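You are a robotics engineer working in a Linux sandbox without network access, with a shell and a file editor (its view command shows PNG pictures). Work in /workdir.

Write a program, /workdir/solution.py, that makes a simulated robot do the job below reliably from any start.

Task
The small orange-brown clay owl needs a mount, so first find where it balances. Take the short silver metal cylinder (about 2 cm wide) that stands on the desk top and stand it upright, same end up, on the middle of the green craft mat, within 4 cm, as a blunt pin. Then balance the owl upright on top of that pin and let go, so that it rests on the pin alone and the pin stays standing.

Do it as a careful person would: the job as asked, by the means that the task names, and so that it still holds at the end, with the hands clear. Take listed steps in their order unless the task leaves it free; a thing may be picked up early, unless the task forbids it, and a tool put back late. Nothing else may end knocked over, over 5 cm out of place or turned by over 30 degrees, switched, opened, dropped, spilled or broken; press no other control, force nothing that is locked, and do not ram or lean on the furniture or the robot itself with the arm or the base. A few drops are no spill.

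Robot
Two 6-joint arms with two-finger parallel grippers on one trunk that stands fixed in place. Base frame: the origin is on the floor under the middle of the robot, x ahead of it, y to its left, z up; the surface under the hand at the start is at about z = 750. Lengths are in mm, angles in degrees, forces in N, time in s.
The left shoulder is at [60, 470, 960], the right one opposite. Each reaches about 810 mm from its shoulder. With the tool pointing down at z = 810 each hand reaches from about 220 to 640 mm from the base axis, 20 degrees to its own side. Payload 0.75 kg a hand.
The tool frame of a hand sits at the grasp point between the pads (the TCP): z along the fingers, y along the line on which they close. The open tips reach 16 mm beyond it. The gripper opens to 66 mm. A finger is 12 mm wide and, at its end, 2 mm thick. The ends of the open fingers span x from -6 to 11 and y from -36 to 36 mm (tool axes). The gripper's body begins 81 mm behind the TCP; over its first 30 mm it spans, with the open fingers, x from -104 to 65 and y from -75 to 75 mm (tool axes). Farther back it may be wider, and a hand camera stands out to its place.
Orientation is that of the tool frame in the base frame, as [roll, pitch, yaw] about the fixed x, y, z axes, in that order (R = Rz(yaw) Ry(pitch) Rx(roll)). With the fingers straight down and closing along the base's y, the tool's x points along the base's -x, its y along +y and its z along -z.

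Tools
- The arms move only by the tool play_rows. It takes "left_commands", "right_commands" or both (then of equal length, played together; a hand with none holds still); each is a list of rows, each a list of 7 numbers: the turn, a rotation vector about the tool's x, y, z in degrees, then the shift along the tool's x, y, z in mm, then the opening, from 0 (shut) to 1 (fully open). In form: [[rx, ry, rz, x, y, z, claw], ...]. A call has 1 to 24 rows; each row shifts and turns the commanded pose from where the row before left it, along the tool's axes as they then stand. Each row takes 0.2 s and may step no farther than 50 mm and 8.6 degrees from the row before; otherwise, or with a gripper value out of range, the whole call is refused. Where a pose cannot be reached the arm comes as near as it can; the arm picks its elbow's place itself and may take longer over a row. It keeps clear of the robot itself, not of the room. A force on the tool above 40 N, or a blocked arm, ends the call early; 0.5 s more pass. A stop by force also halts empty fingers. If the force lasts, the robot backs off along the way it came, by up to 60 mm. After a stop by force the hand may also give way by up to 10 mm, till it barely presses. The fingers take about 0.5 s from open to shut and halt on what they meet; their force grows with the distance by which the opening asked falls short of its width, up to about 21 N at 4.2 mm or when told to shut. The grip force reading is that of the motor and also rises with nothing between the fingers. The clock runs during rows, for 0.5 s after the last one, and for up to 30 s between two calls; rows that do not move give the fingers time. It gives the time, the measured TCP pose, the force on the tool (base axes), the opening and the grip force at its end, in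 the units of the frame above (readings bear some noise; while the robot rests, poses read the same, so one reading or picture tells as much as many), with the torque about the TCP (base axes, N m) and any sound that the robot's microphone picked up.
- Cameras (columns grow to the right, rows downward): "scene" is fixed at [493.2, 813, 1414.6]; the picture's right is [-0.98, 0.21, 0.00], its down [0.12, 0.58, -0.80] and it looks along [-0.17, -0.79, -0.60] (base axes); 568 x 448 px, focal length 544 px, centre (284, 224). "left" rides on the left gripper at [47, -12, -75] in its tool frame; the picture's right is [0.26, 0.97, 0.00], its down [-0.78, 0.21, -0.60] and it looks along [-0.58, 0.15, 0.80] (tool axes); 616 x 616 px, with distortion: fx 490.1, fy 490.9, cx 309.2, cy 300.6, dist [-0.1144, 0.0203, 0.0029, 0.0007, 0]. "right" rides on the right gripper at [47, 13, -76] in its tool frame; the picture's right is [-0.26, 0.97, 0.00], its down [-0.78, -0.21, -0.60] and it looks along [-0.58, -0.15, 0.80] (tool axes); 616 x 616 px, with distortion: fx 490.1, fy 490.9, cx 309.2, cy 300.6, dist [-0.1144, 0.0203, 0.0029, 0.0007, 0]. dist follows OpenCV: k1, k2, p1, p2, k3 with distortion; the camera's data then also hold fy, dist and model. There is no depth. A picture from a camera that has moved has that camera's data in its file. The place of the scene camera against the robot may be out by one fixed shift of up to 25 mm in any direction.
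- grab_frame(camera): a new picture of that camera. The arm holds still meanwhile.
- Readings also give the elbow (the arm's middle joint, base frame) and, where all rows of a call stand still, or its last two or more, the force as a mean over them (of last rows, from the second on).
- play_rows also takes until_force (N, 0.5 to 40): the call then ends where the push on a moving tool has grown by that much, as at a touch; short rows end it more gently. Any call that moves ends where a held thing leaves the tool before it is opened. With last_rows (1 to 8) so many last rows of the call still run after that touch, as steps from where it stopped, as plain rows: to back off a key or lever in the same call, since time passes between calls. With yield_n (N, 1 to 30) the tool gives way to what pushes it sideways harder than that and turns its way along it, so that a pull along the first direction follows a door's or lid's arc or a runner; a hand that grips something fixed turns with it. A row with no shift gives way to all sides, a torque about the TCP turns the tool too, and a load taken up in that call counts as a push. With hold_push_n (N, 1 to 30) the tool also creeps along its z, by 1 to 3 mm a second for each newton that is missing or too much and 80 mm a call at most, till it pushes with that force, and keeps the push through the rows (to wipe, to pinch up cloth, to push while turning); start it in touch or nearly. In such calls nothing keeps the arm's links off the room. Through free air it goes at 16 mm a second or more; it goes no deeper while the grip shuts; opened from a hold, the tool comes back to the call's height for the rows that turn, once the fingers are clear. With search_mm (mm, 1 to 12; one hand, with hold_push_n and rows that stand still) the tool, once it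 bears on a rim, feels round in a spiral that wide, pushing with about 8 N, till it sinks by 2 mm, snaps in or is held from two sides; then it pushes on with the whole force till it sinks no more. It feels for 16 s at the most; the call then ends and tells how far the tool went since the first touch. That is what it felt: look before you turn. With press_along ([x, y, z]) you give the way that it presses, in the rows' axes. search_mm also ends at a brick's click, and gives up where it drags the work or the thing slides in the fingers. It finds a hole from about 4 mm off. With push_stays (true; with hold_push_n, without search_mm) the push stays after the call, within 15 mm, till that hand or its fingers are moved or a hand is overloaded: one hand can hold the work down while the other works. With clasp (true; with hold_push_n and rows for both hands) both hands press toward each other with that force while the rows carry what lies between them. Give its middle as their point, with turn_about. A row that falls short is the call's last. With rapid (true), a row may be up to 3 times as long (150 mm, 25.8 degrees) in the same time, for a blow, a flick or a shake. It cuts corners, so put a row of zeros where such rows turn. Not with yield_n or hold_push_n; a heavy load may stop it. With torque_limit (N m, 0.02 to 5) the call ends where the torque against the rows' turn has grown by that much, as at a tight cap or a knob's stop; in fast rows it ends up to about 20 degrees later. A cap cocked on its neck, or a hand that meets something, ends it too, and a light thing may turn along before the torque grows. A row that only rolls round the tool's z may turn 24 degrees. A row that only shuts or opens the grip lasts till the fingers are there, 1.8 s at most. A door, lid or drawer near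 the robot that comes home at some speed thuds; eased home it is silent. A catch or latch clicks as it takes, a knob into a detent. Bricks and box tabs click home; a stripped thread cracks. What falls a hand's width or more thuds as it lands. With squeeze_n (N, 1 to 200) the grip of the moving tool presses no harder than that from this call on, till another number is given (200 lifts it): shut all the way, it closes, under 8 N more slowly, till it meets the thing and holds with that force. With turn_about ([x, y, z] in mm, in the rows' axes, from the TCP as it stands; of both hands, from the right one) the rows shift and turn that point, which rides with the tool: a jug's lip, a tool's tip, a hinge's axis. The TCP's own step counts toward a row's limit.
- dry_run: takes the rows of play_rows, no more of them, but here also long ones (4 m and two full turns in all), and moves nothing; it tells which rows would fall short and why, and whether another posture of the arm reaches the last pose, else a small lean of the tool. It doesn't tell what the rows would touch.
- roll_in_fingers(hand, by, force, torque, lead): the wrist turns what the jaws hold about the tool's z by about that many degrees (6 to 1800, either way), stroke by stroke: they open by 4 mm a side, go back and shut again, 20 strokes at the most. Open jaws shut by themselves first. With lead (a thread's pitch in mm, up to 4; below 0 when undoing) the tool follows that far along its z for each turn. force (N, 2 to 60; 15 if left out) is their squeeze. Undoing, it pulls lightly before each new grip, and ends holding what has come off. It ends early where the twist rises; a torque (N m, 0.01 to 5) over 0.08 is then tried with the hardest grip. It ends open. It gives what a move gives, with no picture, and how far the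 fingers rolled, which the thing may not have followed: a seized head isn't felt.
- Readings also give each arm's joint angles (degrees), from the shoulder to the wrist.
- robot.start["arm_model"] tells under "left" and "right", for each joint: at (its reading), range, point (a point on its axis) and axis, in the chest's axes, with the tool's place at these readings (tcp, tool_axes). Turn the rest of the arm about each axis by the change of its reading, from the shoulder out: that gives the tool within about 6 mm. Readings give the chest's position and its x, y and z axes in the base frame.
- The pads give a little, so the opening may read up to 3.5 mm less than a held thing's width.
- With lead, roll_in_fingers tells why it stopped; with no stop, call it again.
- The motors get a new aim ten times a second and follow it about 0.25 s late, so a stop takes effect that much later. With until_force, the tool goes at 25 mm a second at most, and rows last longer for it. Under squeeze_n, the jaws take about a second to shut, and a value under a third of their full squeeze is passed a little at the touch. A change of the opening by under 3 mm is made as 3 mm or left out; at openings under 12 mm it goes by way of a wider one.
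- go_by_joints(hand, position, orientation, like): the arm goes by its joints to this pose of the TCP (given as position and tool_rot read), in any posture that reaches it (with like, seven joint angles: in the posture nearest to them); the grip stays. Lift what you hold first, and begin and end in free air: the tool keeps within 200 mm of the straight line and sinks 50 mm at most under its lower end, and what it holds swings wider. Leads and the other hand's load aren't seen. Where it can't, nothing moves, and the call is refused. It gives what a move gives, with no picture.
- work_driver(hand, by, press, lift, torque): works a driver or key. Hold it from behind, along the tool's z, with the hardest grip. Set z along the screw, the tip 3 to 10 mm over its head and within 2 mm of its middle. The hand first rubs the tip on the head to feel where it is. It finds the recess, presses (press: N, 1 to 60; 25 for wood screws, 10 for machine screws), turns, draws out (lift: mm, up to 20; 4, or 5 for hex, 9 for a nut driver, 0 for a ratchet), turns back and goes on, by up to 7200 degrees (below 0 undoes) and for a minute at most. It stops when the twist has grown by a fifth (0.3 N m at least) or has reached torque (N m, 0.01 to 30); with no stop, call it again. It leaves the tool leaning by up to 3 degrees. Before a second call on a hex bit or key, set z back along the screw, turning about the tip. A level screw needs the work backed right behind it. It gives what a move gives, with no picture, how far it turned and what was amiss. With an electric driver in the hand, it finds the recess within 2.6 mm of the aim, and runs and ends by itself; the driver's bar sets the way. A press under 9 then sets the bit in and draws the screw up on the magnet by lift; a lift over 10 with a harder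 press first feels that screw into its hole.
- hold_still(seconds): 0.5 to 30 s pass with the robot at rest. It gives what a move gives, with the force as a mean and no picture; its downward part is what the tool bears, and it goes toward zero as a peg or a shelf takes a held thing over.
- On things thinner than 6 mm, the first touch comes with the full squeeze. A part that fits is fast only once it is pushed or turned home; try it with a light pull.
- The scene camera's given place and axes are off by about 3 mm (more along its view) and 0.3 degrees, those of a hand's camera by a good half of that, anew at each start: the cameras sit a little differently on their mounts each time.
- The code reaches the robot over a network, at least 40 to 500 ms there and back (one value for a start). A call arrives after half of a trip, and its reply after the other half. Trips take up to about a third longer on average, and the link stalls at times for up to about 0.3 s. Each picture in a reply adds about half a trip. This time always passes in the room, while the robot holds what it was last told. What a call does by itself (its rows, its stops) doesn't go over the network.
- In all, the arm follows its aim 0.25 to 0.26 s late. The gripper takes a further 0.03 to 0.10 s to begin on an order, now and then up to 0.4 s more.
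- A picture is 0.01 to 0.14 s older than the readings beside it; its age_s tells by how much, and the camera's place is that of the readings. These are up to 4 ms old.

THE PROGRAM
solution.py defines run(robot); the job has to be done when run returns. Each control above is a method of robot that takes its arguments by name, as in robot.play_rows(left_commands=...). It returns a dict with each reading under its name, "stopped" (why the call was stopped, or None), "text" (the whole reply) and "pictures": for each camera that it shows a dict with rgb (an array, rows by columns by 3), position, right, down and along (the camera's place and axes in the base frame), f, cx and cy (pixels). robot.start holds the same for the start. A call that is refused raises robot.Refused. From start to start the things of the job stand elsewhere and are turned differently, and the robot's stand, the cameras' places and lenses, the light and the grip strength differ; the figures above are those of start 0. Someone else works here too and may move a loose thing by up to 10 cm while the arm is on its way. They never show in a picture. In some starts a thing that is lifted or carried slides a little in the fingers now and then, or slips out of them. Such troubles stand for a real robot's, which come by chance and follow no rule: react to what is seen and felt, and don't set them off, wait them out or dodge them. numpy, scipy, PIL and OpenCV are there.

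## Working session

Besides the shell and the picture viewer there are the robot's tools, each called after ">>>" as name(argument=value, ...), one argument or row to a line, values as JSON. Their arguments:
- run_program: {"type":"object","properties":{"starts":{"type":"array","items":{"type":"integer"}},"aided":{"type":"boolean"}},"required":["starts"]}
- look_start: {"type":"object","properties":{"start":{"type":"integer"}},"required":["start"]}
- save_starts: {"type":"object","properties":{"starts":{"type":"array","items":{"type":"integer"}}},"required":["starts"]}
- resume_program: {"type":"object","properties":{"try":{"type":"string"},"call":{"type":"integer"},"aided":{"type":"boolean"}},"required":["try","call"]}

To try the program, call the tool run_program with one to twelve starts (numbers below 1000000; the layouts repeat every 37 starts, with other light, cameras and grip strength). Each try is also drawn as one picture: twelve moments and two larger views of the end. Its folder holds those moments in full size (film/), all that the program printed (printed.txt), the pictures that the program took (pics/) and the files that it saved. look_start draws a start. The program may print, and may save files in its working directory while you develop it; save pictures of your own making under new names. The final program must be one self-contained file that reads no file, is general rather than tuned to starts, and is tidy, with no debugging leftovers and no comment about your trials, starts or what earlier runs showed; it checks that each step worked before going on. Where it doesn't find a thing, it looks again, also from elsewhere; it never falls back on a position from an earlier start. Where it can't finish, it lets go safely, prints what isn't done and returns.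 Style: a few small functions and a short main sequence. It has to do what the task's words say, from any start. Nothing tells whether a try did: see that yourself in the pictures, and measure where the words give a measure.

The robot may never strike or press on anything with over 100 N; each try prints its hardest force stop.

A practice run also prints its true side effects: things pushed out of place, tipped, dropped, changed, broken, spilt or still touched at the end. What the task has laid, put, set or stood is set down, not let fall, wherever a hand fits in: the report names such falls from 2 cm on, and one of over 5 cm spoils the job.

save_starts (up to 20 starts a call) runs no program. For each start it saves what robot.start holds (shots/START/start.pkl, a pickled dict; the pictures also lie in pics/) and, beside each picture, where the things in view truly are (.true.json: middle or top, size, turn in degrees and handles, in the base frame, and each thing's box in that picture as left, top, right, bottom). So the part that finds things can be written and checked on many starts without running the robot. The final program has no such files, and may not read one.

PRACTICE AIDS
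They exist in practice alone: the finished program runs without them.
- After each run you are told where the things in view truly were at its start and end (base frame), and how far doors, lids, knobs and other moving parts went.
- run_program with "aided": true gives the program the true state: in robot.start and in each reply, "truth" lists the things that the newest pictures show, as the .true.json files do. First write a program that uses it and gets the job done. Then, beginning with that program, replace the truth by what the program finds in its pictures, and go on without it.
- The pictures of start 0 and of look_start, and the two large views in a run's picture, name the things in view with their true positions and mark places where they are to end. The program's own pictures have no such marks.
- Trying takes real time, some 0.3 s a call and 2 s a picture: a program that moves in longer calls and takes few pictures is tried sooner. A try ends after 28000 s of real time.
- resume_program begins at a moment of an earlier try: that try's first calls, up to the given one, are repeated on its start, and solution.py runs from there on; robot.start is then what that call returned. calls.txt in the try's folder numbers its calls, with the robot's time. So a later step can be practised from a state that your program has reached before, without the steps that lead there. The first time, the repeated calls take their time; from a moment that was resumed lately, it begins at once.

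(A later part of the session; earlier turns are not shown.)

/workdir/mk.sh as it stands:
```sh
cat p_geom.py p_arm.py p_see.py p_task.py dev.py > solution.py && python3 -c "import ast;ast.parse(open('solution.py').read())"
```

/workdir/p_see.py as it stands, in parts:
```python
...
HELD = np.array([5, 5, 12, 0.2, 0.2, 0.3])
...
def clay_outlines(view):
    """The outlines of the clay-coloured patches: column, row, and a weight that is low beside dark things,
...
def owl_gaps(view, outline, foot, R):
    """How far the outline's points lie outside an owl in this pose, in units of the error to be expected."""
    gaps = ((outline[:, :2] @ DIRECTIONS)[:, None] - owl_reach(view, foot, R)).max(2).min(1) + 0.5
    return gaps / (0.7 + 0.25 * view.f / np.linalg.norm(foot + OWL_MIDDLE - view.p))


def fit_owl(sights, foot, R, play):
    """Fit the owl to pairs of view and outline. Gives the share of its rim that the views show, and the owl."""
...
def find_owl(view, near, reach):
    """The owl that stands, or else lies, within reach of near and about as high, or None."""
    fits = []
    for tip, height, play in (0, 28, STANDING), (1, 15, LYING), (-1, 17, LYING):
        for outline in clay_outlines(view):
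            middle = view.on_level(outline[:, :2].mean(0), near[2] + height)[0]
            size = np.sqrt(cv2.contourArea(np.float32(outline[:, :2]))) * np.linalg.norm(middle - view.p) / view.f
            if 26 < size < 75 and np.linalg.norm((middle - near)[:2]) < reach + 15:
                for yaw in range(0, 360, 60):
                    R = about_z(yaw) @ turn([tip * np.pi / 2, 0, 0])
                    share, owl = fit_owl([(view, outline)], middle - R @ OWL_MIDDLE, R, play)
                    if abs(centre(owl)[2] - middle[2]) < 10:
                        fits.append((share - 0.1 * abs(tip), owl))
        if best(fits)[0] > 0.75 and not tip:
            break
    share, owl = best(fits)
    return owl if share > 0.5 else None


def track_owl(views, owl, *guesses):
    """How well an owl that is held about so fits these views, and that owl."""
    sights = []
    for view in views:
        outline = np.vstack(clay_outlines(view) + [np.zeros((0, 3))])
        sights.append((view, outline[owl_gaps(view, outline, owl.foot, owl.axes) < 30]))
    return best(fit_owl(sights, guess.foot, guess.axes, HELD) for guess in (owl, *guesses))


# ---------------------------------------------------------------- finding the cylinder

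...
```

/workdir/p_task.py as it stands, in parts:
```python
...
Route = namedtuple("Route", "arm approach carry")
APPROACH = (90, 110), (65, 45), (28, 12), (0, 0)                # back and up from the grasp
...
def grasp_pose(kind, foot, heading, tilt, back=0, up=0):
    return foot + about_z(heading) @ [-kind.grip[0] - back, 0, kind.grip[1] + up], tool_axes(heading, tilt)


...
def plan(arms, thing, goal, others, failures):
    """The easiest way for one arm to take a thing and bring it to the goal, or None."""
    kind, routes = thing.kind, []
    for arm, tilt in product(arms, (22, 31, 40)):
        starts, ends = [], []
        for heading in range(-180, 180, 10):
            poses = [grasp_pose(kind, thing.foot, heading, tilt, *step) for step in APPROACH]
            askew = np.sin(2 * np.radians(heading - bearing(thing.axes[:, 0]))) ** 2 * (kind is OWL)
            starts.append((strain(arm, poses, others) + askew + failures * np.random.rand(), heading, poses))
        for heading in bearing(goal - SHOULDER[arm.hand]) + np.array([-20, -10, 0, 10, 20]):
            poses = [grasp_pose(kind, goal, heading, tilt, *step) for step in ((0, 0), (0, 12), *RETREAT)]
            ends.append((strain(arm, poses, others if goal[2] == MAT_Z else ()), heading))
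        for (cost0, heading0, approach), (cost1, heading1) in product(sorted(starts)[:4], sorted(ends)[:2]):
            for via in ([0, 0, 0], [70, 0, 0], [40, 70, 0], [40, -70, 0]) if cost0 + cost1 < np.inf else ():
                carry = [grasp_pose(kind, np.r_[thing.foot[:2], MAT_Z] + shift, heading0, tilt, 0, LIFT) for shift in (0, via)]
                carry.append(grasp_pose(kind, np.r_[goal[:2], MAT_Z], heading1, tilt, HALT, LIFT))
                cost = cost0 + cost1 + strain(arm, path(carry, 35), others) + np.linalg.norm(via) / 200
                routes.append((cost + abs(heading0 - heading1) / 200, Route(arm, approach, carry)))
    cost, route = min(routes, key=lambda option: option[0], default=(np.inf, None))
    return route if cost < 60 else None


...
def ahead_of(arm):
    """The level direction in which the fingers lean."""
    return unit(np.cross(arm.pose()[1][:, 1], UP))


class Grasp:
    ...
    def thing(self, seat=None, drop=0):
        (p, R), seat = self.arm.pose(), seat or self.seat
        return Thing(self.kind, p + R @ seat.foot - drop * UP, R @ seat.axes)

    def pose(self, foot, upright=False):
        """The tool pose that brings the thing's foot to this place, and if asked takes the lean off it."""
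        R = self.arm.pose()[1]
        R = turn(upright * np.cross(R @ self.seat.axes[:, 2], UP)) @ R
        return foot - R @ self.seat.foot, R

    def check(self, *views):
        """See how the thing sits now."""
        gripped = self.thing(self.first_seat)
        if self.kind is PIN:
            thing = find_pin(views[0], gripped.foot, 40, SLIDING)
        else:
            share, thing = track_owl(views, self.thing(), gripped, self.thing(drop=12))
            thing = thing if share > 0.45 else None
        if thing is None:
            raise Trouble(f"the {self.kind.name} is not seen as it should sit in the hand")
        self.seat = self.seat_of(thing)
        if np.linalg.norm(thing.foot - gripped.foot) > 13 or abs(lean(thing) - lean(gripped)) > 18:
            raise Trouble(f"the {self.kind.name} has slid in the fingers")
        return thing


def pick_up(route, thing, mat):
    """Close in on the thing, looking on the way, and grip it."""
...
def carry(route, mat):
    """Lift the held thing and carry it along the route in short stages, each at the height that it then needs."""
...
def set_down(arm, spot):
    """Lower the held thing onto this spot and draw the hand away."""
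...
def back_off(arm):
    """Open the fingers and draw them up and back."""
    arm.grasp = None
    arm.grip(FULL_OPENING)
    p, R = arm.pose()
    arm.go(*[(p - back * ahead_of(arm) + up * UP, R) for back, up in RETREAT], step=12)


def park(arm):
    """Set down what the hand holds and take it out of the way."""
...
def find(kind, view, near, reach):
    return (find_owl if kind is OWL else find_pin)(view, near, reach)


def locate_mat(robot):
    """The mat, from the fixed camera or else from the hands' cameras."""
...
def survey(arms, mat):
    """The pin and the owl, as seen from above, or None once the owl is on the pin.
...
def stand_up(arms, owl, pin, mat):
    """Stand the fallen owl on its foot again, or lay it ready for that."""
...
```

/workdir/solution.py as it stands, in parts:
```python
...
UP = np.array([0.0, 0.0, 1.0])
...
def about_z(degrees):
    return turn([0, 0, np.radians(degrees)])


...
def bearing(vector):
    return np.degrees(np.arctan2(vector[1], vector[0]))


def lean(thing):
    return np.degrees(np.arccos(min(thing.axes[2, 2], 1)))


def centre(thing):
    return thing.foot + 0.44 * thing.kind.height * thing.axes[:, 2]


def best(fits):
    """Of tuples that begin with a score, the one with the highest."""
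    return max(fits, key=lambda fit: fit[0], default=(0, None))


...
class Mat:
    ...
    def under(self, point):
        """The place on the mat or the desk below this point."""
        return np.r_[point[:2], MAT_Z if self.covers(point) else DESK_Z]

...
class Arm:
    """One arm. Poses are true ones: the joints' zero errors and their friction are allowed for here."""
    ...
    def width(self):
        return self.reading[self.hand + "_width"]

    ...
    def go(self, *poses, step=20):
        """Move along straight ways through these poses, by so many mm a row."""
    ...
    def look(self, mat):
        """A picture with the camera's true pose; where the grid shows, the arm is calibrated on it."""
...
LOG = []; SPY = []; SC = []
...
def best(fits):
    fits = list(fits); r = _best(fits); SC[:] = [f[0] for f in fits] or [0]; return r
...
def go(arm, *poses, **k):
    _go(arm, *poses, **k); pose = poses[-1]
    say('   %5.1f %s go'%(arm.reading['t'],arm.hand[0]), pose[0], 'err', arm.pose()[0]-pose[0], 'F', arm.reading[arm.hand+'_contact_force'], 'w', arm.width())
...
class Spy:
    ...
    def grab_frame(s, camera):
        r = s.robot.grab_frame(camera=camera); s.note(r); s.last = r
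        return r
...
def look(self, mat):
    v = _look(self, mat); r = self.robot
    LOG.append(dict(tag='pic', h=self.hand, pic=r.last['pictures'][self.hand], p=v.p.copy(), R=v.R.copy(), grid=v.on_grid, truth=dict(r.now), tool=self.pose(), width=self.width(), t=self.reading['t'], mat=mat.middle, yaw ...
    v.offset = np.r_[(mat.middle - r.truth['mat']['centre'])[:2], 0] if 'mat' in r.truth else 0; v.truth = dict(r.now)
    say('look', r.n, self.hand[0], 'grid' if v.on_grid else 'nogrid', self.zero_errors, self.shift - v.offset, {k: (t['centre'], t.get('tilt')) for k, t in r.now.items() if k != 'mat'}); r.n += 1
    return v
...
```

```bash
cd /workdir && python3 - <<'E'
def sub(f,a,b,n=1):
    s=open(f).read(); assert s.count(a)==n,(f,a,s.count(a)); open(f,'w').write(s.replace(a,b))
p='p_see.py'; s=open(p).read(); i=s.index("def track_owl"); j=s.index("# ---------------------------------------------------------------- finding the cylinder")
s=s[:i]+'''def track_owl(views, *guesses):
    """How well an owl that is held about as one of these guesses fits the views, and that owl."""
    sights = [(view, np.vstack(clay_outlines(view) + [np.zeros((0, 3))])) for view in views]
    return best(fit_owl([(view, outline[owl_gaps(view, outline, foot, R) < 15]) for view, outline in sights],
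                        foot, R, HELD) for _, foot, R in guesses)


'''+s[j:]
open(p,'w').write(s)
sub(p,"if abs(centre(owl)[2] - middle[2]) < 10:","if abs(centre(owl)[2] - middle[2]) < 10 and abs(lean(owl) - 90 * abs(tip)) < 18:")
t='p_task.py'
sub(t,"track_owl(views, self.thing(), gripped, self.thing(drop=12))","track_owl(views, gripped, *[self.thing(drop=drop) for drop in (0, 9, 18)])")
sub(t,"share > 0.45","share > 0.5")
sub(t,"np.linalg.norm(thing.foot - gripped.foot) > 13","np.linalg.norm(centre(thing) - centre(gripped)) > 13")
E
cat > x_slip2.py <<'E'

def _run(robot):
    global OWL
    arms = [Arm(robot, hand) for hand in ("left", "right")]; arm = arms[1]
    SET = [(17, 2, 10), (10, 2, 10), (10, -2, 10)]; owl = None; out = open('res.txt', 'w'); homed = False
    for trial in range(45):
        lift, back, step = SET[trial % 3]; phase = 'pre'; w = 0
        try:
            del LOG[:]
            while owl is None or lean(owl) > 45:
                for a in arms: park(a)
                mat = locate_mat(robot); pin, owl = survey(arms, mat); home = mat.middle + [-130, -130, 0]
                if lean(owl) > 45: stand_up(arms, owl, pin, mat)
            if np.linalg.norm(owl.foot - home) > 60:
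                route = plan(arms, owl, home, [pin], 0); pick_up(route, owl, mat); carry(route, mat); set_down(route.arm, home); owl = None; continue
            OWL = OWL._replace(grip=(back, 23)); owl = owl._replace(kind=OWL); tilt = (22, 31)[trial // 3 % 2]
            heading = min(range(20, 100, 5), key=lambda h: np.sin(2 * np.radians(h - bearing(owl.axes[:, 0]))) ** 2 + abs(h - 60) / 200)
            pick_up(Route(arm, [grasp_pose(OWL, owl.foot, heading, tilt, *s) for s in APPROACH], None), owl, mat)
            w = arm.width(); p0, R0 = arm.pose(); ah = ahead_of(arm); p0 = p0 + lift * UP; z0 = 780
            for phase, p, R in [('lift', p0, R0), ('back', p0 - 40 * ah, R0), ('back', p0 - 80 * ah, R0), ('fwd', p0 + np.r_[np.clip(home - owl.foot, -15, 15)[:2], 0], about_z(15 * (-1) ** (trial // 6)) @ R0)]:
                arm.go((p, R), step=step); robot.grab_frame(camera='right'); o = robot.now['owl']
                if o['centre'][2] < z0 + 2.5: res = 'down %d' % o['tilt']; break
            else: res = 'ok'
            arm.go((arm.pose()[0] - (o['centre'][2] - 779) * UP, arm.pose()[1]), step=4)
        except Trouble as t:
            res = 'LEFT' if 'left the tool' in str(t) else str(t)[:30]
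        try:
            back_off(arm); v = arm.look(mat); o = robot.now.get('owl')
            print(lift, back, step, 'tilt', tilt if phase != 'pre' else 0, 'w %.0f' % w, phase, res, 'TOPPLED' if o and o['tilt'] > 30 else '', file=out, flush=True)
            owl = find(OWL, v, mat.under(arm.pose()[0]), 200)
            if owl and lean(owl) > 45: owl = None
        except Trouble: owl = None
E
sh mk.sh; cat x_slip2.py >> solution.py
```

```text
(no output)
```

>>> run_program(
  starts=[23,24,32,19],
  aided=true,
)

```text
start 23: the program ran to its end; ended at 932 s after 1008 calls; force stops 0; side effects: none; picture: runs/029_start23/film.png
truly, at the start (base frame, mm): shaft coupler middle [352.0, 236.0, 762.0], turned -82.0 degrees; green craft mat middle [595.0, 72.0, 751.0], turned -90.0 degrees; clay owl middle [342.0, -165.0, 778.0], turned -96.0 degrees; motor mount middle [449.0, 390.0, 758.0], turned -90.0 degrees; computer mouse middle [415.0, -278.0, 765.0], turned -96.0 degrees; laptop lid middle [440.0, 670.0, 774.0], turned to -0.0 degrees (shut 0.0, open 115.0); filament tube middle [606.0, -344.0, 1097.0]; laptop middle [440.0, 670.0, 758.0], turned -90.0 degrees; usb stick middle [650.0, 630.0, 803.0], turned -90.0 degrees
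truly, at the end (base frame, mm): shaft coupler middle [352.0, 236.0, 762.0], turned -82.0 degrees; green craft mat middle [595.0, 72.0, 751.0], turned -90.0 degrees; clay owl middle [463.0, -57.0, 780.0], turned -108.0 degrees; computer mouse middle [415.0, -278.0, 765.0], turned -96.0 degrees; filament tube middle [606.0, -344.0, 1097.0]; motor mount middle [449.0, 390.0, 758.0], turned -90.0 degrees; orange test lead middle [794.0, -210.0, 753.0]; desk printer print head middle [587.0, -504.0, 924.0], slid to 0.0 (shut 0.0, open 140.0); feeder tube middle [755.0, -285.0, 1129.0]; desk printer gantry middle [641.0, -504.0, 896.0], slid to -0.0 (shut 0.0, open 240.0)
truly, parts that move: laptop lid turns from 0 (shut) to 115 (open) degrees: -0 at the start, -0 to -0 on the way, -0 at the end; belt tension knob turns from 0 (shut) to 360 (open) degrees: 0 at the start, 0 to 0 on the way, 0 at the end; desk printer print head slides from 0 (shut) to 140 (open) mm: 0 at the start, 0 to 0 on the way, 0 at the end; desk printer gantry slides from 0 (shut) to 240 (open) mm: -0 at the start, -0 to -0 on the way, -0 at the end; desk printer bed slides from 0 (shut) to 110 (open) mm: 0 at the start, 0 to 0 on the way, 0 at the end

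start 24: the program ran to its end; ended at 1160 s after 1262 calls; force stops 0; side effects: none; picture: runs/029_start24/film.png
truly, at the start (base frame, mm): shaft coupler middle [394.0, 69.0, 762.0], turned 50.0 degrees; green craft mat middle [595.0, -28.0, 751.0], turned -90.0 degrees; clay owl middle [341.0, -262.0, 778.0], turned -122.0 degrees; computer mouse middle [415.0, -378.0, 765.0], turned -96.0 degrees; filament tube middle [606.0, -444.0, 1097.0]; motor mount middle [449.0, 290.0, 758.0], turned -90.0 degrees; feeder tube middle [755.0, -385.0, 1129.0]
truly, at the end (base frame, mm): shaft coupler middle [394.0, 69.0, 762.0], turned 50.0 degrees; green craft mat middle [595.0, -28.0, 751.0], turned -90.0 degrees; clay owl middle [465.0, -158.0, 780.0], turned -112.0 degrees; computer mouse middle [415.0, -378.0, 765.0], turned -96.0 degrees; motor mount middle [449.0, 290.0, 758.0], turned -90.0 degrees; orange test lead middle [794.0, -310.0, 753.0]; laptop lid middle [440.0, 570.0, 774.0], turned to -0.0 degrees (shut 0.0, open 115.0); laptop middle [440.0, 570.0, 758.0], turned -90.0 degrees
truly, parts that move: laptop lid turns from 0 (shut) to 115 (open) degrees: -0 at the start, -0 to -0 on the way, -0 at the end; desk printer print head slides from 0 (shut) to 140 (open) mm: 0 at the start, 0 to 0 on the way, 0 at the end; desk printer gantry slides from 0 (shut) to 240 (open) mm: -0 at the start, -0 to -0 on the way, -0 at the end; desk printer bed slides from 0 (shut) to 110 (open) mm: 0 at the start, 0 to 0 on the way, 0 at the end; belt tension knob turns from 0 (shut) to 360 (open) degrees: 0 at the start, 0 to 0 on the way, 0 at the end

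start 32: the program ran to its end; ended at 1276 s after 1351 calls; force stops 0; side effects: none; picture: runs/029_start32/film.png
truly, at the start (base frame, mm): shaft coupler middle [311.0, 64.0, 762.0], turned 40.0 degrees; green craft mat middle [545.0, -28.0, 751.0], turned -90.0 degrees; clay owl middle [252.0, -135.0, 778.0], turned -158.0 degrees; computer mouse middle [365.0, -378.0, 765.0], turned -96.0 degrees; motor mount middle [399.0, 290.0, 758.0], turned -90.0 degrees; filament tube middle [556.0, -444.0, 1097.0]; feeder tube middle [705.0, -385.0, 1129.0]
truly, at the end (base frame, mm): shaft coupler middle [311.0, 64.0, 762.0], turned 40.0 degrees; green craft mat middle [545.0, -28.0, 751.0], turned -90.0 degrees; clay owl middle [412.0, -157.0, 780.0], turned -6.0 degrees; computer mouse middle [365.0, -378.0, 765.0], turned -96.0 degrees; motor mount middle [399.0, 290.0, 758.0], turned -90.0 degrees; filament tube middle [556.0, -444.0, 1097.0]; orange test lead middle [744.0, -310.0, 753.0]; laptop lid middle [390.0, 570.0, 774.0], turned to -0.0 degrees (shut 0.0, open 115.0); laptop middle [390.0, 570.0, 758.0], turned -90.0 degrees; feeder tube middle [705.0, -385.0, 1129.0]; desk printer gantry middle [591.0, -604.0, 896.0], slid to -0.0 (shut 0.0, open 240.0)
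truly, parts that move: laptop lid turns from 0 (shut) to 115 (open) degrees: -0 at the start, -0 to -0 on the way, -0 at the end; desk printer gantry slides from 0 (shut) to 240 (open) mm: -0 at the start, -0 to -0 on the way, -0 at the end; desk printer bed slides from 0 (shut) to 110 (open) mm: 0 at the start, 0 to 0 on the way, 0 at the end; green organiser box right clip turns from 0 (shut) to 80 (open) degrees: 0 at the start, 0 to 0 on the way, 0 at the end

start 19: the program ran to its end; ended at 1382 s after 1302 calls; force stops 0; side effects: none; picture: runs/029_start19/film.png
truly, at the start (base frame, mm): shaft coupler middle [304.0, 175.0, 762.0], turned -137.0 degrees; green craft mat middle [545.0, 72.0, 751.0], turned -90.0 degrees; clay owl middle [293.0, -160.0, 778.0], turned -157.0 degrees; computer mouse middle [365.0, -278.0, 765.0], turned -96.0 degrees; filament tube middle [556.0, -344.0, 1097.0]; motor mount middle [399.0, 390.0, 758.0], turned -90.0 degrees; feeder tube middle [705.0, -285.0, 1129.0]
truly, at the end (base frame, mm): shaft coupler middle [304.0, 175.0, 762.0], turned -137.0 degrees; green craft mat middle [545.0, 72.0, 751.0], turned -90.0 degrees; clay owl middle [345.0, -84.0, 778.0], turned 10.0 degrees; computer mouse middle [365.0, -278.0, 765.0], turned -96.0 degrees; motor mount middle [399.0, 390.0, 758.0], turned -90.0 degrees; filament tube middle [556.0, -344.0, 1097.0]
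truly, parts that move: desk printer gantry slides from 0 (shut) to 240 (open) mm: -0 at the start, -0 to -0 on the way, -0 at the end; desk printer bed slides from 0 (shut) to 110 (open) mm: 0 at the start, 0 to 0 on the way, 0 at the end; laptop lid turns from 0 (shut) to 115 (open) degrees: -0 at the start, -0 to -0 on the way, -0 at the end; desk printer print head slides from 0 (shut) to 140 (open) mm: 0 at the start, 0 to 0 on the way, 0 at the end
```

```bash
cd /workdir; cat runs/029*/res.txt | grep -v ' ok $' | sort | uniq -c; cat runs/029*/res.txt | wc -l
```

```text
      1 10 -2 10 tilt 0 w 0 pre the owl has slid in the finger 
      9 10 -2 10 tilt 0 w 0 pre the owl is not where it was 
      1 10 -2 10 tilt 22 w 33 back down 10 
      1 10 -2 10 tilt 22 w 33 lift down 0 
      1 10 -2 10 tilt 22 w 39 back down 1 
      1 10 -2 10 tilt 31 w 32 back the right hand would fall shor 
      1 10 -2 10 tilt 31 w 33 back down 0 
      1 10 -2 10 tilt 31 w 33 back down 1 
      1 10 -2 10 tilt 31 w 33 fwd down 0 
      1 10 -2 10 tilt 31 w 33 fwd the right hand would fall shor 
      1 10 -2 10 tilt 31 w 38 back down 0 
      2 10 -2 10 tilt 31 w 39 back down 0 
      1 10 -2 10 tilt 31 w 39 back down 1 
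      1 10 -2 10 tilt 31 w 39 lift down 0 
      2 10 2 10 tilt 0 w 0 pre the owl has slid in the finger 
      8 10 2 10 tilt 0 w 0 pre the owl is not where it was 
      3 10 2 10 tilt 22 w 39 back down 0 
      1 10 2 10 tilt 22 w 39 back down 2 
      1 10 2 10 tilt 22 w 39 lift down 0 
      2 10 2 10 tilt 31 w 33 back down 0 
      1 10 2 10 tilt 31 w 33 lift down 0 
      2 10 2 10 tilt 31 w 39 back down 0 
      2 10 2 10 tilt 31 w 39 lift down 0 
      2 17 2 10 tilt 0 w 0 pre the owl has slid in the finger 
     11 17 2 10 tilt 0 w 0 pre the owl is not where it was 
      1 17 2 10 tilt 22 w 32 back down 10 
      1 17 2 10 tilt 22 w 39 back down 0 
      1 17 2 10 tilt 22 w 39 lift down 1 
      2 17 2 10 tilt 31 w 32 back down 1 
      1 17 2 10 tilt 31 w 33 back down 0 
      1 17 2 10 tilt 31 w 38 lift down 1 
      2 17 2 10 tilt 31 w 39 lift down 0 
      1 17 2 10 tilt 31 w 39 lift down 2 
165
```

```bash
cd /workdir && python3 - <<'E'
def sub(f,a,b,n=1):
    s=open(f).read(); assert s.count(a)==n,(f,a,s.count(a)); open(f,'w').write(s.replace(a,b))
t='p_task.py'
sub(t,"""            askew = np.sin(2 * np.radians(heading - bearing(thing.axes[:, 0]))) ** 2 * (kind is OWL)
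""","""            angle = np.radians(heading - bearing(thing.axes[:, 0]))
            askew = (np.sin(2 * angle) ** 2 + np.cos(angle) ** 2) * (kind is OWL)       # least from wing to wing
""")
E
sh mk.sh; rm -rf runs/029*/pics runs/00[3-9]* runs/01[0-6]*
```

```text
(no output)
```

>>> run_program(
  starts=[37,38,39,40,42,43,44,46,47,49,51,53],
  aided=true,
)

```text
start 37: the program ran to its end; ended at 204 s after 162 calls; force stops 0; side effects: none; picture: runs/030_start37/film.png
truly, at the start (base frame, mm): shaft coupler middle [258.0, 193.0, 762.0], turned 71.0 degrees; green craft mat middle [545.0, 122.0, 751.0], turned -90.0 degrees; clay owl middle [309.0, -136.0, 778.0], turned 101.0 degrees; motor mount middle [399.0, 440.0, 758.0], turned -90.0 degrees; computer mouse middle [365.0, -228.0, 765.0], turned -96.0 degrees; filament tube middle [556.0, -294.0, 1097.0]; usb cable middle [744.0, 474.0, 753.0]; usb hub middle [600.0, 680.0, 765.0], turned -90.0 degrees
truly, at the end (base frame, mm): shaft coupler middle [538.0, 120.0, 764.0], turned 156.0 degrees; green craft mat middle [545.0, 122.0, 751.0], turned -90.0 degrees; clay owl middle [538.0, 118.0, 805.0], turned 132.0 degrees; filament tube middle [556.0, -294.0, 1097.0]; belt tension knob middle [305.0, -487.0, 800.0], turned to 0.0 degrees (shut 0.0, open 360.0); desk printer print head middle [537.0, -454.0, 924.0], slid to 0.0 (shut 0.0, open 140.0); computer mouse middle [365.0, -228.0, 765.0], turned -96.0 degrees; short black lead middle [289.0, -486.0, 752.0]; motor mount middle [399.0, 440.0, 758.0], turned -90.0 degrees; black build plate middle [530.0, -499.0, 854.0], turned -90.0 degrees; desk printer bed middle [538.0, -497.0, 846.0], slid to 0.0 (shut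 0.0, open 110.0); desk printer gantry middle [591.0, -454.0, 896.0], slid to -0.0 (shut 0.0, open 240.0)
truly, parts that move: belt tension knob turns from 0 (shut) to 360 (open) degrees: 0 at the start, 0 to 0 on the way, 0 at the end; desk printer print head slides from 0 (shut) to 140 (open) mm: 0 at the start, 0 to 0 on the way, 0 at the end; desk printer bed slides from 0 (shut) to 110 (open) mm: 0 at the start, 0 to 0 on the way, 0 at the end; desk printer gantry slides from 0 (shut) to 240 (open) mm: -0 at the start, -0 to -0 on the way, -0 at the end; laptop lid turns from 0 (shut) to 115 (open) degrees: -0 at the start, -0 to -0 on the way, -0 at the end; green organiser box right clip turns from 0 (shut) to 80 (open) degrees: 0 at the start, 0 to 0 on the way, 0 at the end; green organiser box left clip turns from 0 (shut) to 80 (open) degrees: 0 at the start, 0 to 0 on the way, 0 at the end; blue spring clamp jaw turns from 0 (shut) to 38 (open) degrees: -0 at the start, -0 to -0 on the way, -0 at the end
Trouble: the owl is not where it was
Done: the owl rests on the cylinder in the middle of the mat.

start 38: the program ran to its end; ended at 170 s after 145 calls; force stops 0; side effects: none; picture: runs/030_start38/film.png
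truly, at the start (base frame, mm): shaft coupler middle [308.0, 151.0, 762.0], turned -31.0 degrees; green craft mat middle [595.0, -28.0, 751.0], turned -90.0 degrees; clay owl middle [327.0, -147.0, 778.0], turned -112.0 degrees; motor mount middle [449.0, 290.0, 758.0], turned -90.0 degrees; computer mouse middle [415.0, -378.0, 765.0], turned -96.0 degrees
truly, at the end (base frame, mm): shaft coupler middle [585.0, -30.0, 764.0], turned -71.0 degrees; green craft mat middle [595.0, -28.0, 751.0], turned -90.0 degrees; clay owl middle [586.0, -29.0, 805.0], turned 160.0 degrees; computer mouse middle [415.0, -378.0, 765.0], turned -96.0 degrees; filament tube middle [606.0, -444.0, 1097.0]; motor mount middle [449.0, 290.0, 758.0], turned -90.0 degrees; laptop lid middle [440.0, 570.0, 774.0], turned to -0.0 degrees (shut 0.0, open 115.0); belt tension knob middle [355.0, -637.0, 800.0], turned to 0.0 degrees (shut 0.0, open 360.0)
truly, parts that move: laptop lid turns from 0 (shut) to 115 (open) degrees: -0 at the start, -0 to -0 on the way, -0 at the end; belt tension knob turns from 0 (shut) to 360 (open) degrees: 0 at the start, 0 to 0 on the way, 0 at the end; desk printer print head slides from 0 (shut) to 140 (open) mm: 0 at the start, 0 to 0 on the way, 0 at the end; desk printer gantry slides from 0 (shut) to 240 (open) mm: -0 at the start, -0 to -0 on the way, -0 at the end; desk printer bed slides from 0 (shut) to 110 (open) mm: 0 at the start, 0 to 0 on the way, 0 at the end; green organiser box right clip turns from 0 (shut) to 80 (open) degrees: 0 at the start, 0 to 0 on the way, 0 at the end; green organiser box left clip turns from 0 (shut) to 80 (open) degrees: 0 at the start, 0 to 0 on the way, 0 at the end; green organiser box lid turns from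 0 (shut) to 110 (open) degrees: -0 at the start, -0 to -0 on the way, -0 at the end
Done: the owl rests on the cylinder in the middle of the mat.

start 39: the program ran to its end; ended at 142 s after 143 calls; force stops 0; side effects: none; picture: runs/030_start39/film.png
truly, at the start (base frame, mm): shaft coupler middle [265.0, 97.0, 762.0], turned -63.0 degrees; green craft mat middle [545.0, 22.0, 751.0], turned -90.0 degrees; clay owl middle [250.0, -233.0, 778.0], turned -133.0 degrees; computer mouse middle [365.0, -328.0, 765.0], turned -96.0 degrees; filament tube middle [556.0, -394.0, 1097.0]; motor mount middle [399.0, 340.0, 758.0], turned -90.0 degrees; feeder tube middle [705.0, -335.0, 1129.0]
truly, at the end (base frame, mm): shaft coupler middle [541.0, 17.0, 764.0], turned 15.0 degrees; green craft mat middle [545.0, 22.0, 751.0], turned -90.0 degrees; clay owl middle [540.0, 17.0, 805.0], turned 141.0 degrees; filament tube middle [556.0, -394.0, 1097.0]; computer mouse middle [365.0, -328.0, 765.0], turned -96.0 degrees; motor mount middle [399.0, 340.0, 758.0], turned -90.0 degrees; belt tension knob middle [305.0, -587.0, 800.0], turned to 0.0 degrees (shut 0.0, open 360.0); desk printer print head middle [537.0, -554.0, 924.0], slid to 0.0 (shut 0.0, open 140.0); short black lead middle [289.0, -586.0, 752.0]; print head cable middle [596.0, -597.0, 1103.0]; desk printer gantry middle [591.0, -554.0, 896.0], slid to -0.0 (shut 0.0, open 240.0)
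truly, parts that move: laptop lid turns from 0 (shut) to 115 (open) degrees: -0 at the start, -0 to -0 on the way, -0 at the end; belt tension knob turns from 0 (shut) to 360 (open) degrees: 0 at the start, 0 to 0 on the way, 0 at the end; desk printer print head slides from 0 (shut) to 140 (open) mm: 0 at the start, 0 to 0 on the way, 0 at the end; desk printer gantry slides from 0 (shut) to 240 (open) mm: -0 at the start, -0 to -0 on the way, -0 at the end; desk printer bed slides from 0 (shut) to 110 (open) mm: 0 at the start, 0 to 0 on the way, 0 at the end; green organiser box right clip turns from 0 (shut) to 80 (open) degrees: 0 at the start, 0 to 0 on the way, 0 at the end; green organiser box lid turns from 0 (shut) to 110 (open) degrees: -0 at the start, -0 to -0 on the way, -0 at the end; green organiser box left clip turns from 0 (shut) to 80 (open) degrees: 0 at the start, 0 to 0 on the way, 0 at the end
Done: the owl rests on the cylinder in the middle of the mat.

start 40: the program ran to its end; ended at 152 s after 151 calls; force stops 0; side effects: none; picture: runs/030_start40/film.png
truly, at the start (base frame, mm): shaft coupler middle [225.0, 208.0, 762.0], turned -151.0 degrees; green craft mat middle [495.0, 22.0, 751.0], turned -90.0 degrees; clay owl middle [255.0, -159.0, 778.0], turned 148.0 degrees; motor mount middle [349.0, 340.0, 758.0], turned -90.0 degrees; computer mouse middle [315.0, -328.0, 765.0], turned -96.0 degrees; usb hub middle [550.0, 580.0, 765.0], turned -90.0 degrees; usb cable middle [694.0, 374.0, 753.0]; laptop lid middle [340.0, 620.0, 774.0], turned to -0.0 degrees (shut 0.0, open 115.0); laptop middle [340.0, 620.0, 758.0], turned -90.0 degrees; filament tube middle [506.0, -394.0, 1097.0]
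truly, at the end (base frame, mm): shaft coupler middle [488.0, 22.0, 764.0], turned -66.0 degrees; green craft mat middle [495.0, 22.0, 751.0], turned -90.0 degrees; clay owl middle [488.0, 22.0, 805.0], turned 56.0 degrees; filament tube middle [506.0, -394.0, 1097.0]; computer mouse middle [315.0, -328.0, 765.0], turned -96.0 degrees; motor mount middle [349.0, 340.0, 758.0], turned -90.0 degrees; desk printer print head middle [487.0, -554.0, 924.0], slid to 0.0 (shut 0.0, open 140.0); belt tension knob middle [255.0, -587.0, 800.0], turned to 0.0 degrees (shut 0.0, open 360.0); short black lead middle [239.0, -586.0, 752.0]; desk printer gantry middle [541.0, -554.0, 896.0], slid to -0.0 (shut 0.0, open 240.0); black build plate middle [480.0, -599.0, 854.0], turned -90.0 degrees; desk printer bed middle [488.0, -596.0, 846.0], slid to 0.0 (shut 0.0, open 110.0); feeder tube middle [655.0, -335.0, 1129.0]
truly, parts that move: laptop lid turns from 0 (shut) to 115 (open) degrees: -0 at the start, -0 to -0 on the way, -0 at the end; belt tension knob turns from 0 (shut) to 360 (open) degrees: 0 at the start, 0 to 0 on the way, 0 at the end; desk printer gantry slides from 0 (shut) to 240 (open) mm: -0 at the start, -0 to -0 on the way, -0 at the end; desk printer bed slides from 0 (shut) to 110 (open) mm: 0 at the start, 0 to 0 on the way, 0 at the end; desk printer print head slides from 0 (shut) to 140 (open) mm: 0 at the start, 0 to 0 on the way, 0 at the end; green organiser box right clip turns from 0 (shut) to 80 (open) degrees: 0 at the start, 0 to 0 on the way, 0 at the end; green organiser box left clip turns from 0 (shut) to 80 (open) degrees: 0 at the start, 0 to 0 on the way, 0 at the end; green organiser box lid turns from 0 (shut) to 110 (open) degrees: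 -0 at the start, -0 to -0 on the way, -0 at the end
Done: the owl rests on the cylinder in the middle of the mat.

start 42: the program ran to its end; ended at 158 s after 163 calls; force stops 0; side effects: none; picture: runs/030_start42/film.png
truly, at the start (base frame, mm): shaft coupler middle [286.0, 226.0, 762.0], turned 59.0 degrees; green craft mat middle [495.0, 72.0, 751.0], turned -90.0 degrees; clay owl middle [244.0, -127.0, 778.0], turned 114.0 degrees; motor mount middle [349.0, 390.0, 758.0], turned -90.0 degrees; filament tube middle [506.0, -344.0, 1097.0]; computer mouse middle [315.0, -278.0, 765.0], turned -96.0 degrees; usb stick middle [550.0, 630.0, 803.0], turned -90.0 degrees; feeder tube middle [655.0, -285.0, 1129.0]; usb cable middle [694.0, 424.0, 753.0]; usb hub middle [550.0, 630.0, 765.0], turned -90.0 degrees; laptop lid middle [340.0, 670.0, 774.0], turned to -0.0 degrees (shut 0.0, open 115.0); laptop middle [340.0, 670.0, 758.0], turned -90.0 degrees
truly, at the end (base frame, mm): shaft coupler middle [488.0, 73.0, 764.0], turned 128.0 degrees; green craft mat middle [495.0, 72.0, 751.0], turned -90.0 degrees; clay owl middle [489.0, 75.0, 805.0], turned 64.0 degrees; filament tube middle [506.0, -344.0, 1097.0]; computer mouse middle [315.0, -278.0, 765.0], turned -96.0 degrees; desk printer print head middle [487.0, -504.0, 924.0], slid to 0.0 (shut 0.0, open 140.0); motor mount middle [349.0, 390.0, 758.0], turned -90.0 degrees; short black lead middle [239.0, -536.0, 752.0]; desk printer gantry middle [541.0, -504.0, 896.0], slid to -0.0 (shut 0.0, open 240.0); black build plate middle [480.0, -549.0, 854.0], turned -90.0 degrees; desk printer bed middle [488.0, -547.0, 846.0], slid to 0.0 (shut 0.0, open 110.0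); feeder tube middle [655.0, -285.0, 1129.0]
truly, parts that move: laptop lid turns from 0 (shut) to 115 (open) degrees: -0 at the start, -0 to -0 on the way, -0 at the end; desk printer gantry slides from 0 (shut) to 240 (open) mm: -0 at the start, -0 to -0 on the way, -0 at the end; desk printer bed slides from 0 (shut) to 110 (open) mm: 0 at the start, 0 to 0 on the way, 0 at the end; belt tension knob turns from 0 (shut) to 360 (open) degrees: 0 at the start, 0 to 0 on the way, 0 at the end; desk printer print head slides from 0 (shut) to 140 (open) mm: 0 at the start, 0 to 0 on the way, 0 at the end; green organiser box left clip turns from 0 (shut) to 80 (open) degrees: 0 at the start, 0 to 0 on the way, 0 at the end; green organiser box right clip turns from 0 (shut) to 80 (open) degrees: 0 at the start, 0 to 0 on the way, 0 at the end; green organiser box lid turns from 0 (shut) to 110 (open) degrees: -0 at the start, -0 to -0 on the way, -0 at the end
Trouble: the cylinder is not where it was
Done: the owl rests on the cylinder in the middle of the mat.

start 43: the program ran to its end; ended at 157 s after 142 calls; force stops 0; side effects: none; picture: runs/030_start43/film.png
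truly, at the start (base frame, mm): shaft coupler middle [315.0, 152.0, 762.0], turned 127.0 degrees; green craft mat middle [545.0, 72.0, 751.0], turned -90.0 degrees; clay owl middle [292.0, -146.0, 778.0], turned -48.0 degrees; computer mouse middle [365.0, -278.0, 765.0], turned -96.0 degrees; filament tube middle [556.0, -344.0, 1097.0]; motor mount middle [399.0, 390.0, 758.0], turned -90.0 degrees; feeder tube middle [705.0, -285.0, 1129.0]
truly, at the end (base frame, mm): shaft coupler middle [539.0, 69.0, 764.0], turned -155.0 degrees; green craft mat middle [545.0, 72.0, 751.0], turned -90.0 degrees; clay owl middle [541.0, 68.0, 805.0], turned -25.0 degrees; filament tube middle [556.0, -344.0, 1097.0]; computer mouse middle [365.0, -278.0, 765.0], turned -96.0 degrees; belt tension knob middle [305.0, -537.0, 800.0], turned to 0.0 degrees (shut 0.0, open 360.0); motor mount middle [399.0, 390.0, 758.0], turned -90.0 degrees; desk printer print head middle [537.0, -504.0, 924.0], slid to 0.0 (shut 0.0, open 140.0); short black lead middle [289.0, -536.0, 752.0]; desk printer gantry middle [591.0, -504.0, 896.0], slid to -0.0 (shut 0.0, open 240.0); black build plate middle [530.0, -549.0, 854.0], turned -90.0 degrees; desk printer bed middle [538.0, -547.0, 846.0], slid to 0.0 (shut 0.0, open 110.0); feeder tube middle [705.0, -285.0, 1129.0]
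truly, parts that move: belt tension knob turns from 0 (shut) to 360 (open) degrees: 0 at the start, 0 to 0 on the way, 0 at the end; desk printer print head slides from 0 (shut) to 140 (open) mm: 0 at the start, 0 to 0 on the way, 0 at the end; desk printer gantry slides from 0 (shut) to 240 (open) mm: -0 at the start, -0 to -0 on the way, -0 at the end; desk printer bed slides from 0 (shut) to 110 (open) mm: 0 at the start, 0 to 0 on the way, 0 at the end; laptop lid turns from 0 (shut) to 115 (open) degrees: -0 at the start, -0 to -0 on the way, -0 at the end; green organiser box left clip turns from 0 (shut) to 80 (open) degrees: 0 at the start, 0 to 0 on the way, 0 at the end; green organiser box right clip turns from 0 (shut) to 80 (open) degrees: 0 at the start, 0 to 0 on the way, 0 at the end; blue spring clamp jaw turns from 0 (shut) to 38 (open) degrees: -0 at the start, -0 to -0 on the way, -0 at the end
Done: the owl rests on the cylinder in the middle of the mat.

start 44: the program ran to its end; ended at 147 s after 142 calls; force stops 0; side effects: none; picture: runs/030_start44/film.png
truly, at the start (base frame, mm): shaft coupler middle [339.0, 27.0, 762.0], turned -139.0 degrees; green craft mat middle [545.0, -28.0, 751.0], turned -90.0 degrees; clay owl middle [306.0, -200.0, 778.0], turned -13.0 degrees; filament tube middle [556.0, -444.0, 1097.0]; computer mouse middle [365.0, -378.0, 765.0], turned -96.0 degrees; motor mount middle [399.0, 290.0, 758.0], turned -90.0 degrees
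truly, at the end (base frame, mm): shaft coupler middle [538.0, -28.0, 764.0], turned 164.0 degrees; green craft mat middle [545.0, -28.0, 751.0], turned -90.0 degrees; clay owl middle [536.0, -28.0, 805.0], turned -110.0 degrees; filament tube middle [556.0, -444.0, 1097.0]; computer mouse middle [365.0, -378.0, 765.0], turned -96.0 degrees; motor mount middle [399.0, 290.0, 758.0], turned -90.0 degrees; laptop lid middle [390.0, 570.0, 774.0], turned to -0.0 degrees (shut 0.0, open 115.0); short black lead middle [289.0, -636.0, 752.0]; laptop middle [390.0, 570.0, 758.0], turned -90.0 degrees
truly, parts that move: laptop lid turns from 0 (shut) to 115 (open) degrees: -0 at the start, -0 to -0 on the way, -0 at the end; desk printer gantry slides from 0 (shut) to 240 (open) mm: -0 at the start, -0 to -0 on the way, -0 at the end; desk printer bed slides from 0 (shut) to 110 (open) mm: 0 at the start, 0 to 0 on the way, 0 at the end; green organiser box left clip turns from 0 (shut) to 80 (open) degrees: 0 at the start, 0 to 0 on the way, 0 at the end; green organiser box right clip turns from 0 (shut) to 80 (open) degrees: 0 at the start, 0 to 0 on the way, 0 at the end; blue spring clamp jaw turns from 0 (shut) to 38 (open) degrees: -0 at the start, -0 to -0 on the way, -0 at the end; green organiser box lid turns from 0 (shut) to 110 (open) degrees: -0 at the start, -0 to -0 on the way, -0 at the end; grey spring clamp jaw turns from 0 (shut) to 38 (open) degrees: -0 at the start, -0 to -0 on the way, -0 at the end
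Done: the owl rests on the cylinder in the middle of the mat.

start 46: the program ran to its end; ended at 158 s after 156 calls; force stops 0; side effects: none; picture: runs/030_start46/film.png
truly, at the start (base frame, mm): shaft coupler middle [303.0, 187.0, 762.0], turned 28.0 degrees; green craft mat middle [595.0, 72.0, 751.0], turned -90.0 degrees; clay owl middle [373.0, -127.0, 778.0], turned -40.0 degrees; motor mount middle [449.0, 390.0, 758.0], turned -90.0 degrees; computer mouse middle [415.0, -278.0, 765.0], turned -96.0 degrees; filament tube middle [606.0, -344.0, 1097.0]
truly, at the end (base frame, mm): shaft coupler middle [589.0, 68.0, 764.0], turned 102.0 degrees; green craft mat middle [595.0, 72.0, 751.0], turned -90.0 degrees; clay owl middle [590.0, 68.0, 805.0], turned -17.0 degrees; filament tube middle [606.0, -344.0, 1097.0]; belt tension knob middle [355.0, -537.0, 800.0], turned to 0.0 degrees (shut 0.0, open 360.0); computer mouse middle [415.0, -278.0, 765.0], turned -96.0 degrees; motor mount middle [449.0, 390.0, 758.0], turned -90.0 degrees; short black lead middle [339.0, -536.0, 752.0]; desk printer print head middle [587.0, -504.0, 924.0], slid to 0.0 (shut 0.0, open 140.0)
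truly, parts that move: belt tension knob turns from 0 (shut) to 360 (open) degrees: 0 at the start, 0 to 0 on the way, 0 at the end; desk printer print head slides from 0 (shut) to 140 (open) mm: 0 at the start, 0 to 0 on the way, 0 at the end; laptop lid turns from 0 (shut) to 115 (open) degrees: -0 at the start, -0 to -0 on the way, -0 at the end; desk printer gantry slides from 0 (shut) to 240 (open) mm: -0 at the start, -0 to -0 on the way, -0 at the end; desk printer bed slides from 0 (shut) to 110 (open) mm: 0 at the start, 0 to 0 on the way, 0 at the end; green organiser box right clip turns from 0 (shut) to 80 (open) degrees: 0 at the start, 0 to 0 on the way, 0 at the end; green organiser box left clip turns from 0 (shut) to 80 (open) degrees: 0 at the start, 0 to 0 on the way, 0 at the end; green organiser box lid turns from 0 (shut) to 110 (open) degrees: -0 at the start, -0 to -0 on the way, -0 at the end
Trouble: the cylinder is not where it was
Done: the owl rests on the cylinder in the middle of the mat.

start 47: the program ran to its end; ended at 155 s after 158 calls; force stops 0; side effects: none; picture: runs/030_start47/film.png
truly, at the start (base frame, mm): shaft coupler middle [251.0, 31.0, 762.0], turned -158.0 degrees; green craft mat middle [545.0, 22.0, 751.0], turned -90.0 degrees; clay owl middle [327.0, -146.0, 778.0], turned -78.0 degrees; computer mouse middle [365.0, -328.0, 765.0], turned -96.0 degrees; filament tube middle [556.0, -394.0, 1097.0]; motor mount middle [399.0, 340.0, 758.0], turned -90.0 degrees; feeder tube middle [705.0, -335.0, 1129.0]
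truly, at the end (base frame, mm): shaft coupler middle [534.0, 19.0, 764.0], turned -78.0 degrees; green craft mat middle [545.0, 22.0, 751.0], turned -90.0 degrees; clay owl middle [535.0, 17.0, 805.0], turned -32.0 degrees; filament tube middle [556.0, -394.0, 1097.0]; computer mouse middle [365.0, -328.0, 765.0], turned -96.0 degrees; motor mount middle [399.0, 340.0, 758.0], turned -90.0 degrees; belt tension knob middle [305.0, -587.0, 800.0], turned to 0.0 degrees (shut 0.0, open 360.0); desk printer print head middle [537.0, -554.0, 924.0], slid to 0.0 (shut 0.0, open 140.0); short black lead middle [289.0, -586.0, 752.0]; laptop lid middle [390.0, 620.0, 774.0], turned to -0.0 degrees (shut 0.0, open 115.0); print head cable middle [596.0, -596.0, 1103.0]; desk printer gantry middle [591.0, -554.0, 896.0], slid to -0.0 (shut 0.0, open 240.0)
truly, parts that move: laptop lid turns from 0 (shut) to 115 (open) degrees: -0 at the start, -0 to -0 on the way, -0 at the end; belt tension knob turns from 0 (shut) to 360 (open) degrees: 0 at the start, 0 to 0 on the way, 0 at the end; desk printer print head slides from 0 (shut) to 140 (open) mm: 0 at the start, 0 to 0 on the way, 0 at the end; desk printer gantry slides from 0 (shut) to 240 (open) mm: -0 at the start, -0 to -0 on the way, -0 at the end; desk printer bed slides from 0 (shut) to 110 (open) mm: 0 at the start, 0 to 0 on the way, 0 at the end; green organiser box right clip turns from 0 (shut) to 80 (open) degrees: 0 at the start, 0 to 0 on the way, 0 at the end; green organiser box lid turns from 0 (shut) to 110 (open) degrees: -0 at the start, -0 to -0 on the way, -0 at the end; green organiser box left clip turns from 0 (shut) to 80 (open) degrees: 0 at the start, 0 to 0 on the way, 0 at the end
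Trouble: the cylinder is not where it was
Done: the owl rests on the cylinder in the middle of the mat.

start 49: the program ran to its end; ended at 570 s after 361 calls; force stops 0; side effects: coupler tipped; coupler on the floor; picture: runs/030_start49/film.png
truly, at the start (base frame, mm): shaft coupler middle [243.0, 86.0, 762.0], turned 119.0 degrees; green craft mat middle [545.0, 22.0, 751.0], turned -90.0 degrees; clay owl middle [278.0, -75.0, 778.0], turned 23.0 degrees; computer mouse middle [365.0, -328.0, 765.0], turned -96.0 degrees; motor mount middle [399.0, 340.0, 758.0], turned -90.0 degrees; filament tube middle [556.0, -394.0, 1097.0]
truly, at the end (base frame, mm): green craft mat middle [545.0, 22.0, 751.0], turned -90.0 degrees; clay owl middle [278.0, -75.0, 778.0], turned 23.0 degrees; filament tube middle [556.0, -394.0, 1097.0]; computer mouse middle [365.0, -328.0, 765.0], turned -96.0 degrees; motor mount middle [399.0, 340.0, 758.0], turned -90.0 degrees; belt tension knob middle [305.0, -587.0, 800.0], turned to 0.0 degrees (shut 0.0, open 360.0); short black lead middle [289.0, -586.0, 752.0]; desk printer gantry middle [591.0, -554.0, 896.0], slid to -0.0 (shut 0.0, open 240.0); laptop lid middle [390.0, 620.0, 774.0], turned to -0.0 degrees (shut 0.0, open 115.0); black build plate middle [530.0, -599.0, 854.0], turned -90.0 degrees; desk printer bed middle [538.0, -596.0, 846.0], slid to 0.0 (shut 0.0, open 110.0)
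truly, parts that move: laptop lid turns from 0 (shut) to 115 (open) degrees: -0 at the start, -0 to -0 on the way, -0 at the end; desk printer gantry slides from 0 (shut) to 240 (open) mm: -0 at the start, -0 to -0 on the way, -0 at the end; desk printer bed slides from 0 (shut) to 110 (open) mm: 0 at the start, 0 to 0 on the way, 0 at the end; belt tension knob turns from 0 (shut) to 360 (open) degrees: 0 at the start, 0 to 0 on the way, 0 at the end
Trouble: the cylinder is not between the fingers
Trouble: the right hand does not reach there
Trouble: the right hand does not reach there
Trouble: the right hand does not reach there
Trouble: the right hand does not reach there
Trouble: the right hand does not reach there
Trouble: the right hand does not reach there
Trouble: the right hand does not reach there
Trouble: the right hand does not reach there
Trouble: the right hand does not reach there
Trouble: the right hand does not reach there
Trouble: the right hand does not reach there
Trouble: the right hand does not reach there
Trouble: the right hand does not reach there
Trouble: the right hand does not reach there
Not done: the owl is not on the cylinder, which is not on the middle of the mat.

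start 51: the program ran to its end; ended at 167 s after 154 calls; force stops 0; side effects: none; picture: runs/030_start51/film.png
truly, at the start (base frame, mm): shaft coupler middle [253.0, 48.0, 762.0], turned -57.0 degrees; green craft mat middle [545.0, -78.0, 751.0], turned -90.0 degrees; clay owl middle [316.0, -273.0, 778.0], turned 179.0 degrees; computer mouse middle [365.0, -428.0, 765.0], turned -96.0 degrees; filament tube middle [556.0, -494.0, 1097.0]; motor mount middle [399.0, 240.0, 758.0], turned -90.0 degrees; feeder tube middle [705.0, -435.0, 1129.0]
truly, at the end (base frame, mm): shaft coupler middle [540.0, -77.0, 764.0], turned -133.0 degrees; green craft mat middle [545.0, -78.0, 751.0], turned -90.0 degrees; clay owl middle [541.0, -77.0, 805.0], turned 108.0 degrees; computer mouse middle [365.0, -428.0, 765.0], turned -96.0 degrees; filament tube middle [556.0, -494.0, 1097.0]; motor mount middle [399.0, 240.0, 758.0], turned -90.0 degrees; laptop lid middle [390.0, 520.0, 774.0], turned to -0.0 degrees (shut 0.0, open 115.0); desk printer print head middle [537.0, -654.0, 924.0], slid to 0.0 (shut 0.0, open 140.0)
truly, parts that move: laptop lid turns from 0 (shut) to 115 (open) degrees: -0 at the start, -0 to -0 on the way, -0 at the end; belt tension knob turns from 0 (shut) to 360 (open) degrees: 0 at the start, 0 to 0 on the way, 0 at the end; desk printer print head slides from 0 (shut) to 140 (open) mm: 0 at the start, 0 to 0 on the way, 0 at the end; desk printer gantry slides from 0 (shut) to 240 (open) mm: -0 at the start, -0 to -0 on the way, -0 at the end; desk printer bed slides from 0 (shut) to 110 (open) mm: 0 at the start, 0 to 0 on the way, 0 at the end; blue spring clamp jaw turns from 0 (shut) to 38 (open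) degrees: -0 at the start, -0 to -0 on the way, -0 at the end; green organiser box lid turns from 0 (shut) to 110 (open) degrees: -0 at the start, -0 to -0 on the way, -0 at the end; grey spring clamp jaw turns from 0 (shut) to 38 (open) degrees: -0 at the start, -0 to -0 on the way, -0 at the end
Done: the owl rests on the cylinder in the middle of the mat.

start 53: the program ran to its end; ended at 204 s after 147 calls; force stops 0; side effects: none; picture: runs/030_start53/film.png
truly, at the start (base frame, mm): shaft coupler middle [288.0, 168.0, 762.0], turned -17.0 degrees; green craft mat middle [545.0, 22.0, 751.0], turned -90.0 degrees; clay owl middle [268.0, -142.0, 778.0], turned 9.0 degrees; motor mount middle [399.0, 340.0, 758.0], turned -90.0 degrees; computer mouse middle [365.0, -328.0, 765.0], turned -96.0 degrees; filament tube middle [556.0, -394.0, 1097.0]; laptop lid middle [390.0, 620.0, 774.0], turned to -0.0 degrees (shut 0.0, open 115.0); laptop middle [390.0, 620.0, 758.0], turned -90.0 degrees
truly, at the end (base frame, mm): shaft coupler middle [535.0, 19.0, 764.0], turned 79.0 degrees; green craft mat middle [545.0, 22.0, 751.0], turned -90.0 degrees; clay owl middle [535.0, 19.0, 805.0], turned 59.0 degrees; filament tube middle [556.0, -394.0, 1097.0]; computer mouse middle [365.0, -328.0, 765.0], turned -96.0 degrees; motor mount middle [399.0, 340.0, 758.0], turned -90.0 degrees; belt tension knob middle [305.0, -587.0, 800.0], turned to 0.0 degrees (shut 0.0, open 360.0); desk printer print head middle [537.0, -554.0, 924.0], slid to 0.0 (shut 0.0, open 140.0); short black lead middle [289.0, -586.0, 752.0]; desk printer gantry middle [591.0, -554.0, 896.0], slid to -0.0 (shut 0.0, open 240.0); black build plate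 middle [530.0, -599.0, 854.0], turned -90.0 degrees; desk printer bed middle [538.0, -597.0, 846.0], slid to 0.0 (shut 0.0, open 110.0); feeder tube middle [705.0, -335.0, 1129.0]
truly, parts that move: laptop lid turns from 0 (shut) to 115 (open) degrees: -0 at the start, -0 to -0 on the way, -0 at the end; belt tension knob turns from 0 (shut) to 360 (open) degrees: 0 at the start, 0 to 0 on the way, 0 at the end; desk printer print head slides from 0 (shut) to 140 (open) mm: 0 at the start, 0 to 0 on the way, 0 at the end; desk printer gantry slides from 0 (shut) to 240 (open) mm: -0 at the start, -0 to -0 on the way, -0 at the end; desk printer bed slides from 0 (shut) to 110 (open) mm: 0 at the start, 0 to 0 on the way, 0 at the end; green organiser box right clip turns from 0 (shut) to 80 (open) degrees: 0 at the start, 0 to 0 on the way, 0 at the end; green organiser box lid turns from 0 (shut) to 110 (open) degrees: -0 at the start, -0 to -0 on the way, -0 at the end; green organiser box left clip turns from 0 (shut) to 80 (open) degrees: 0 at the start, 0 to 0 on the way, 0 at the end
Done: the owl rests on the cylinder in the middle of the mat.
```

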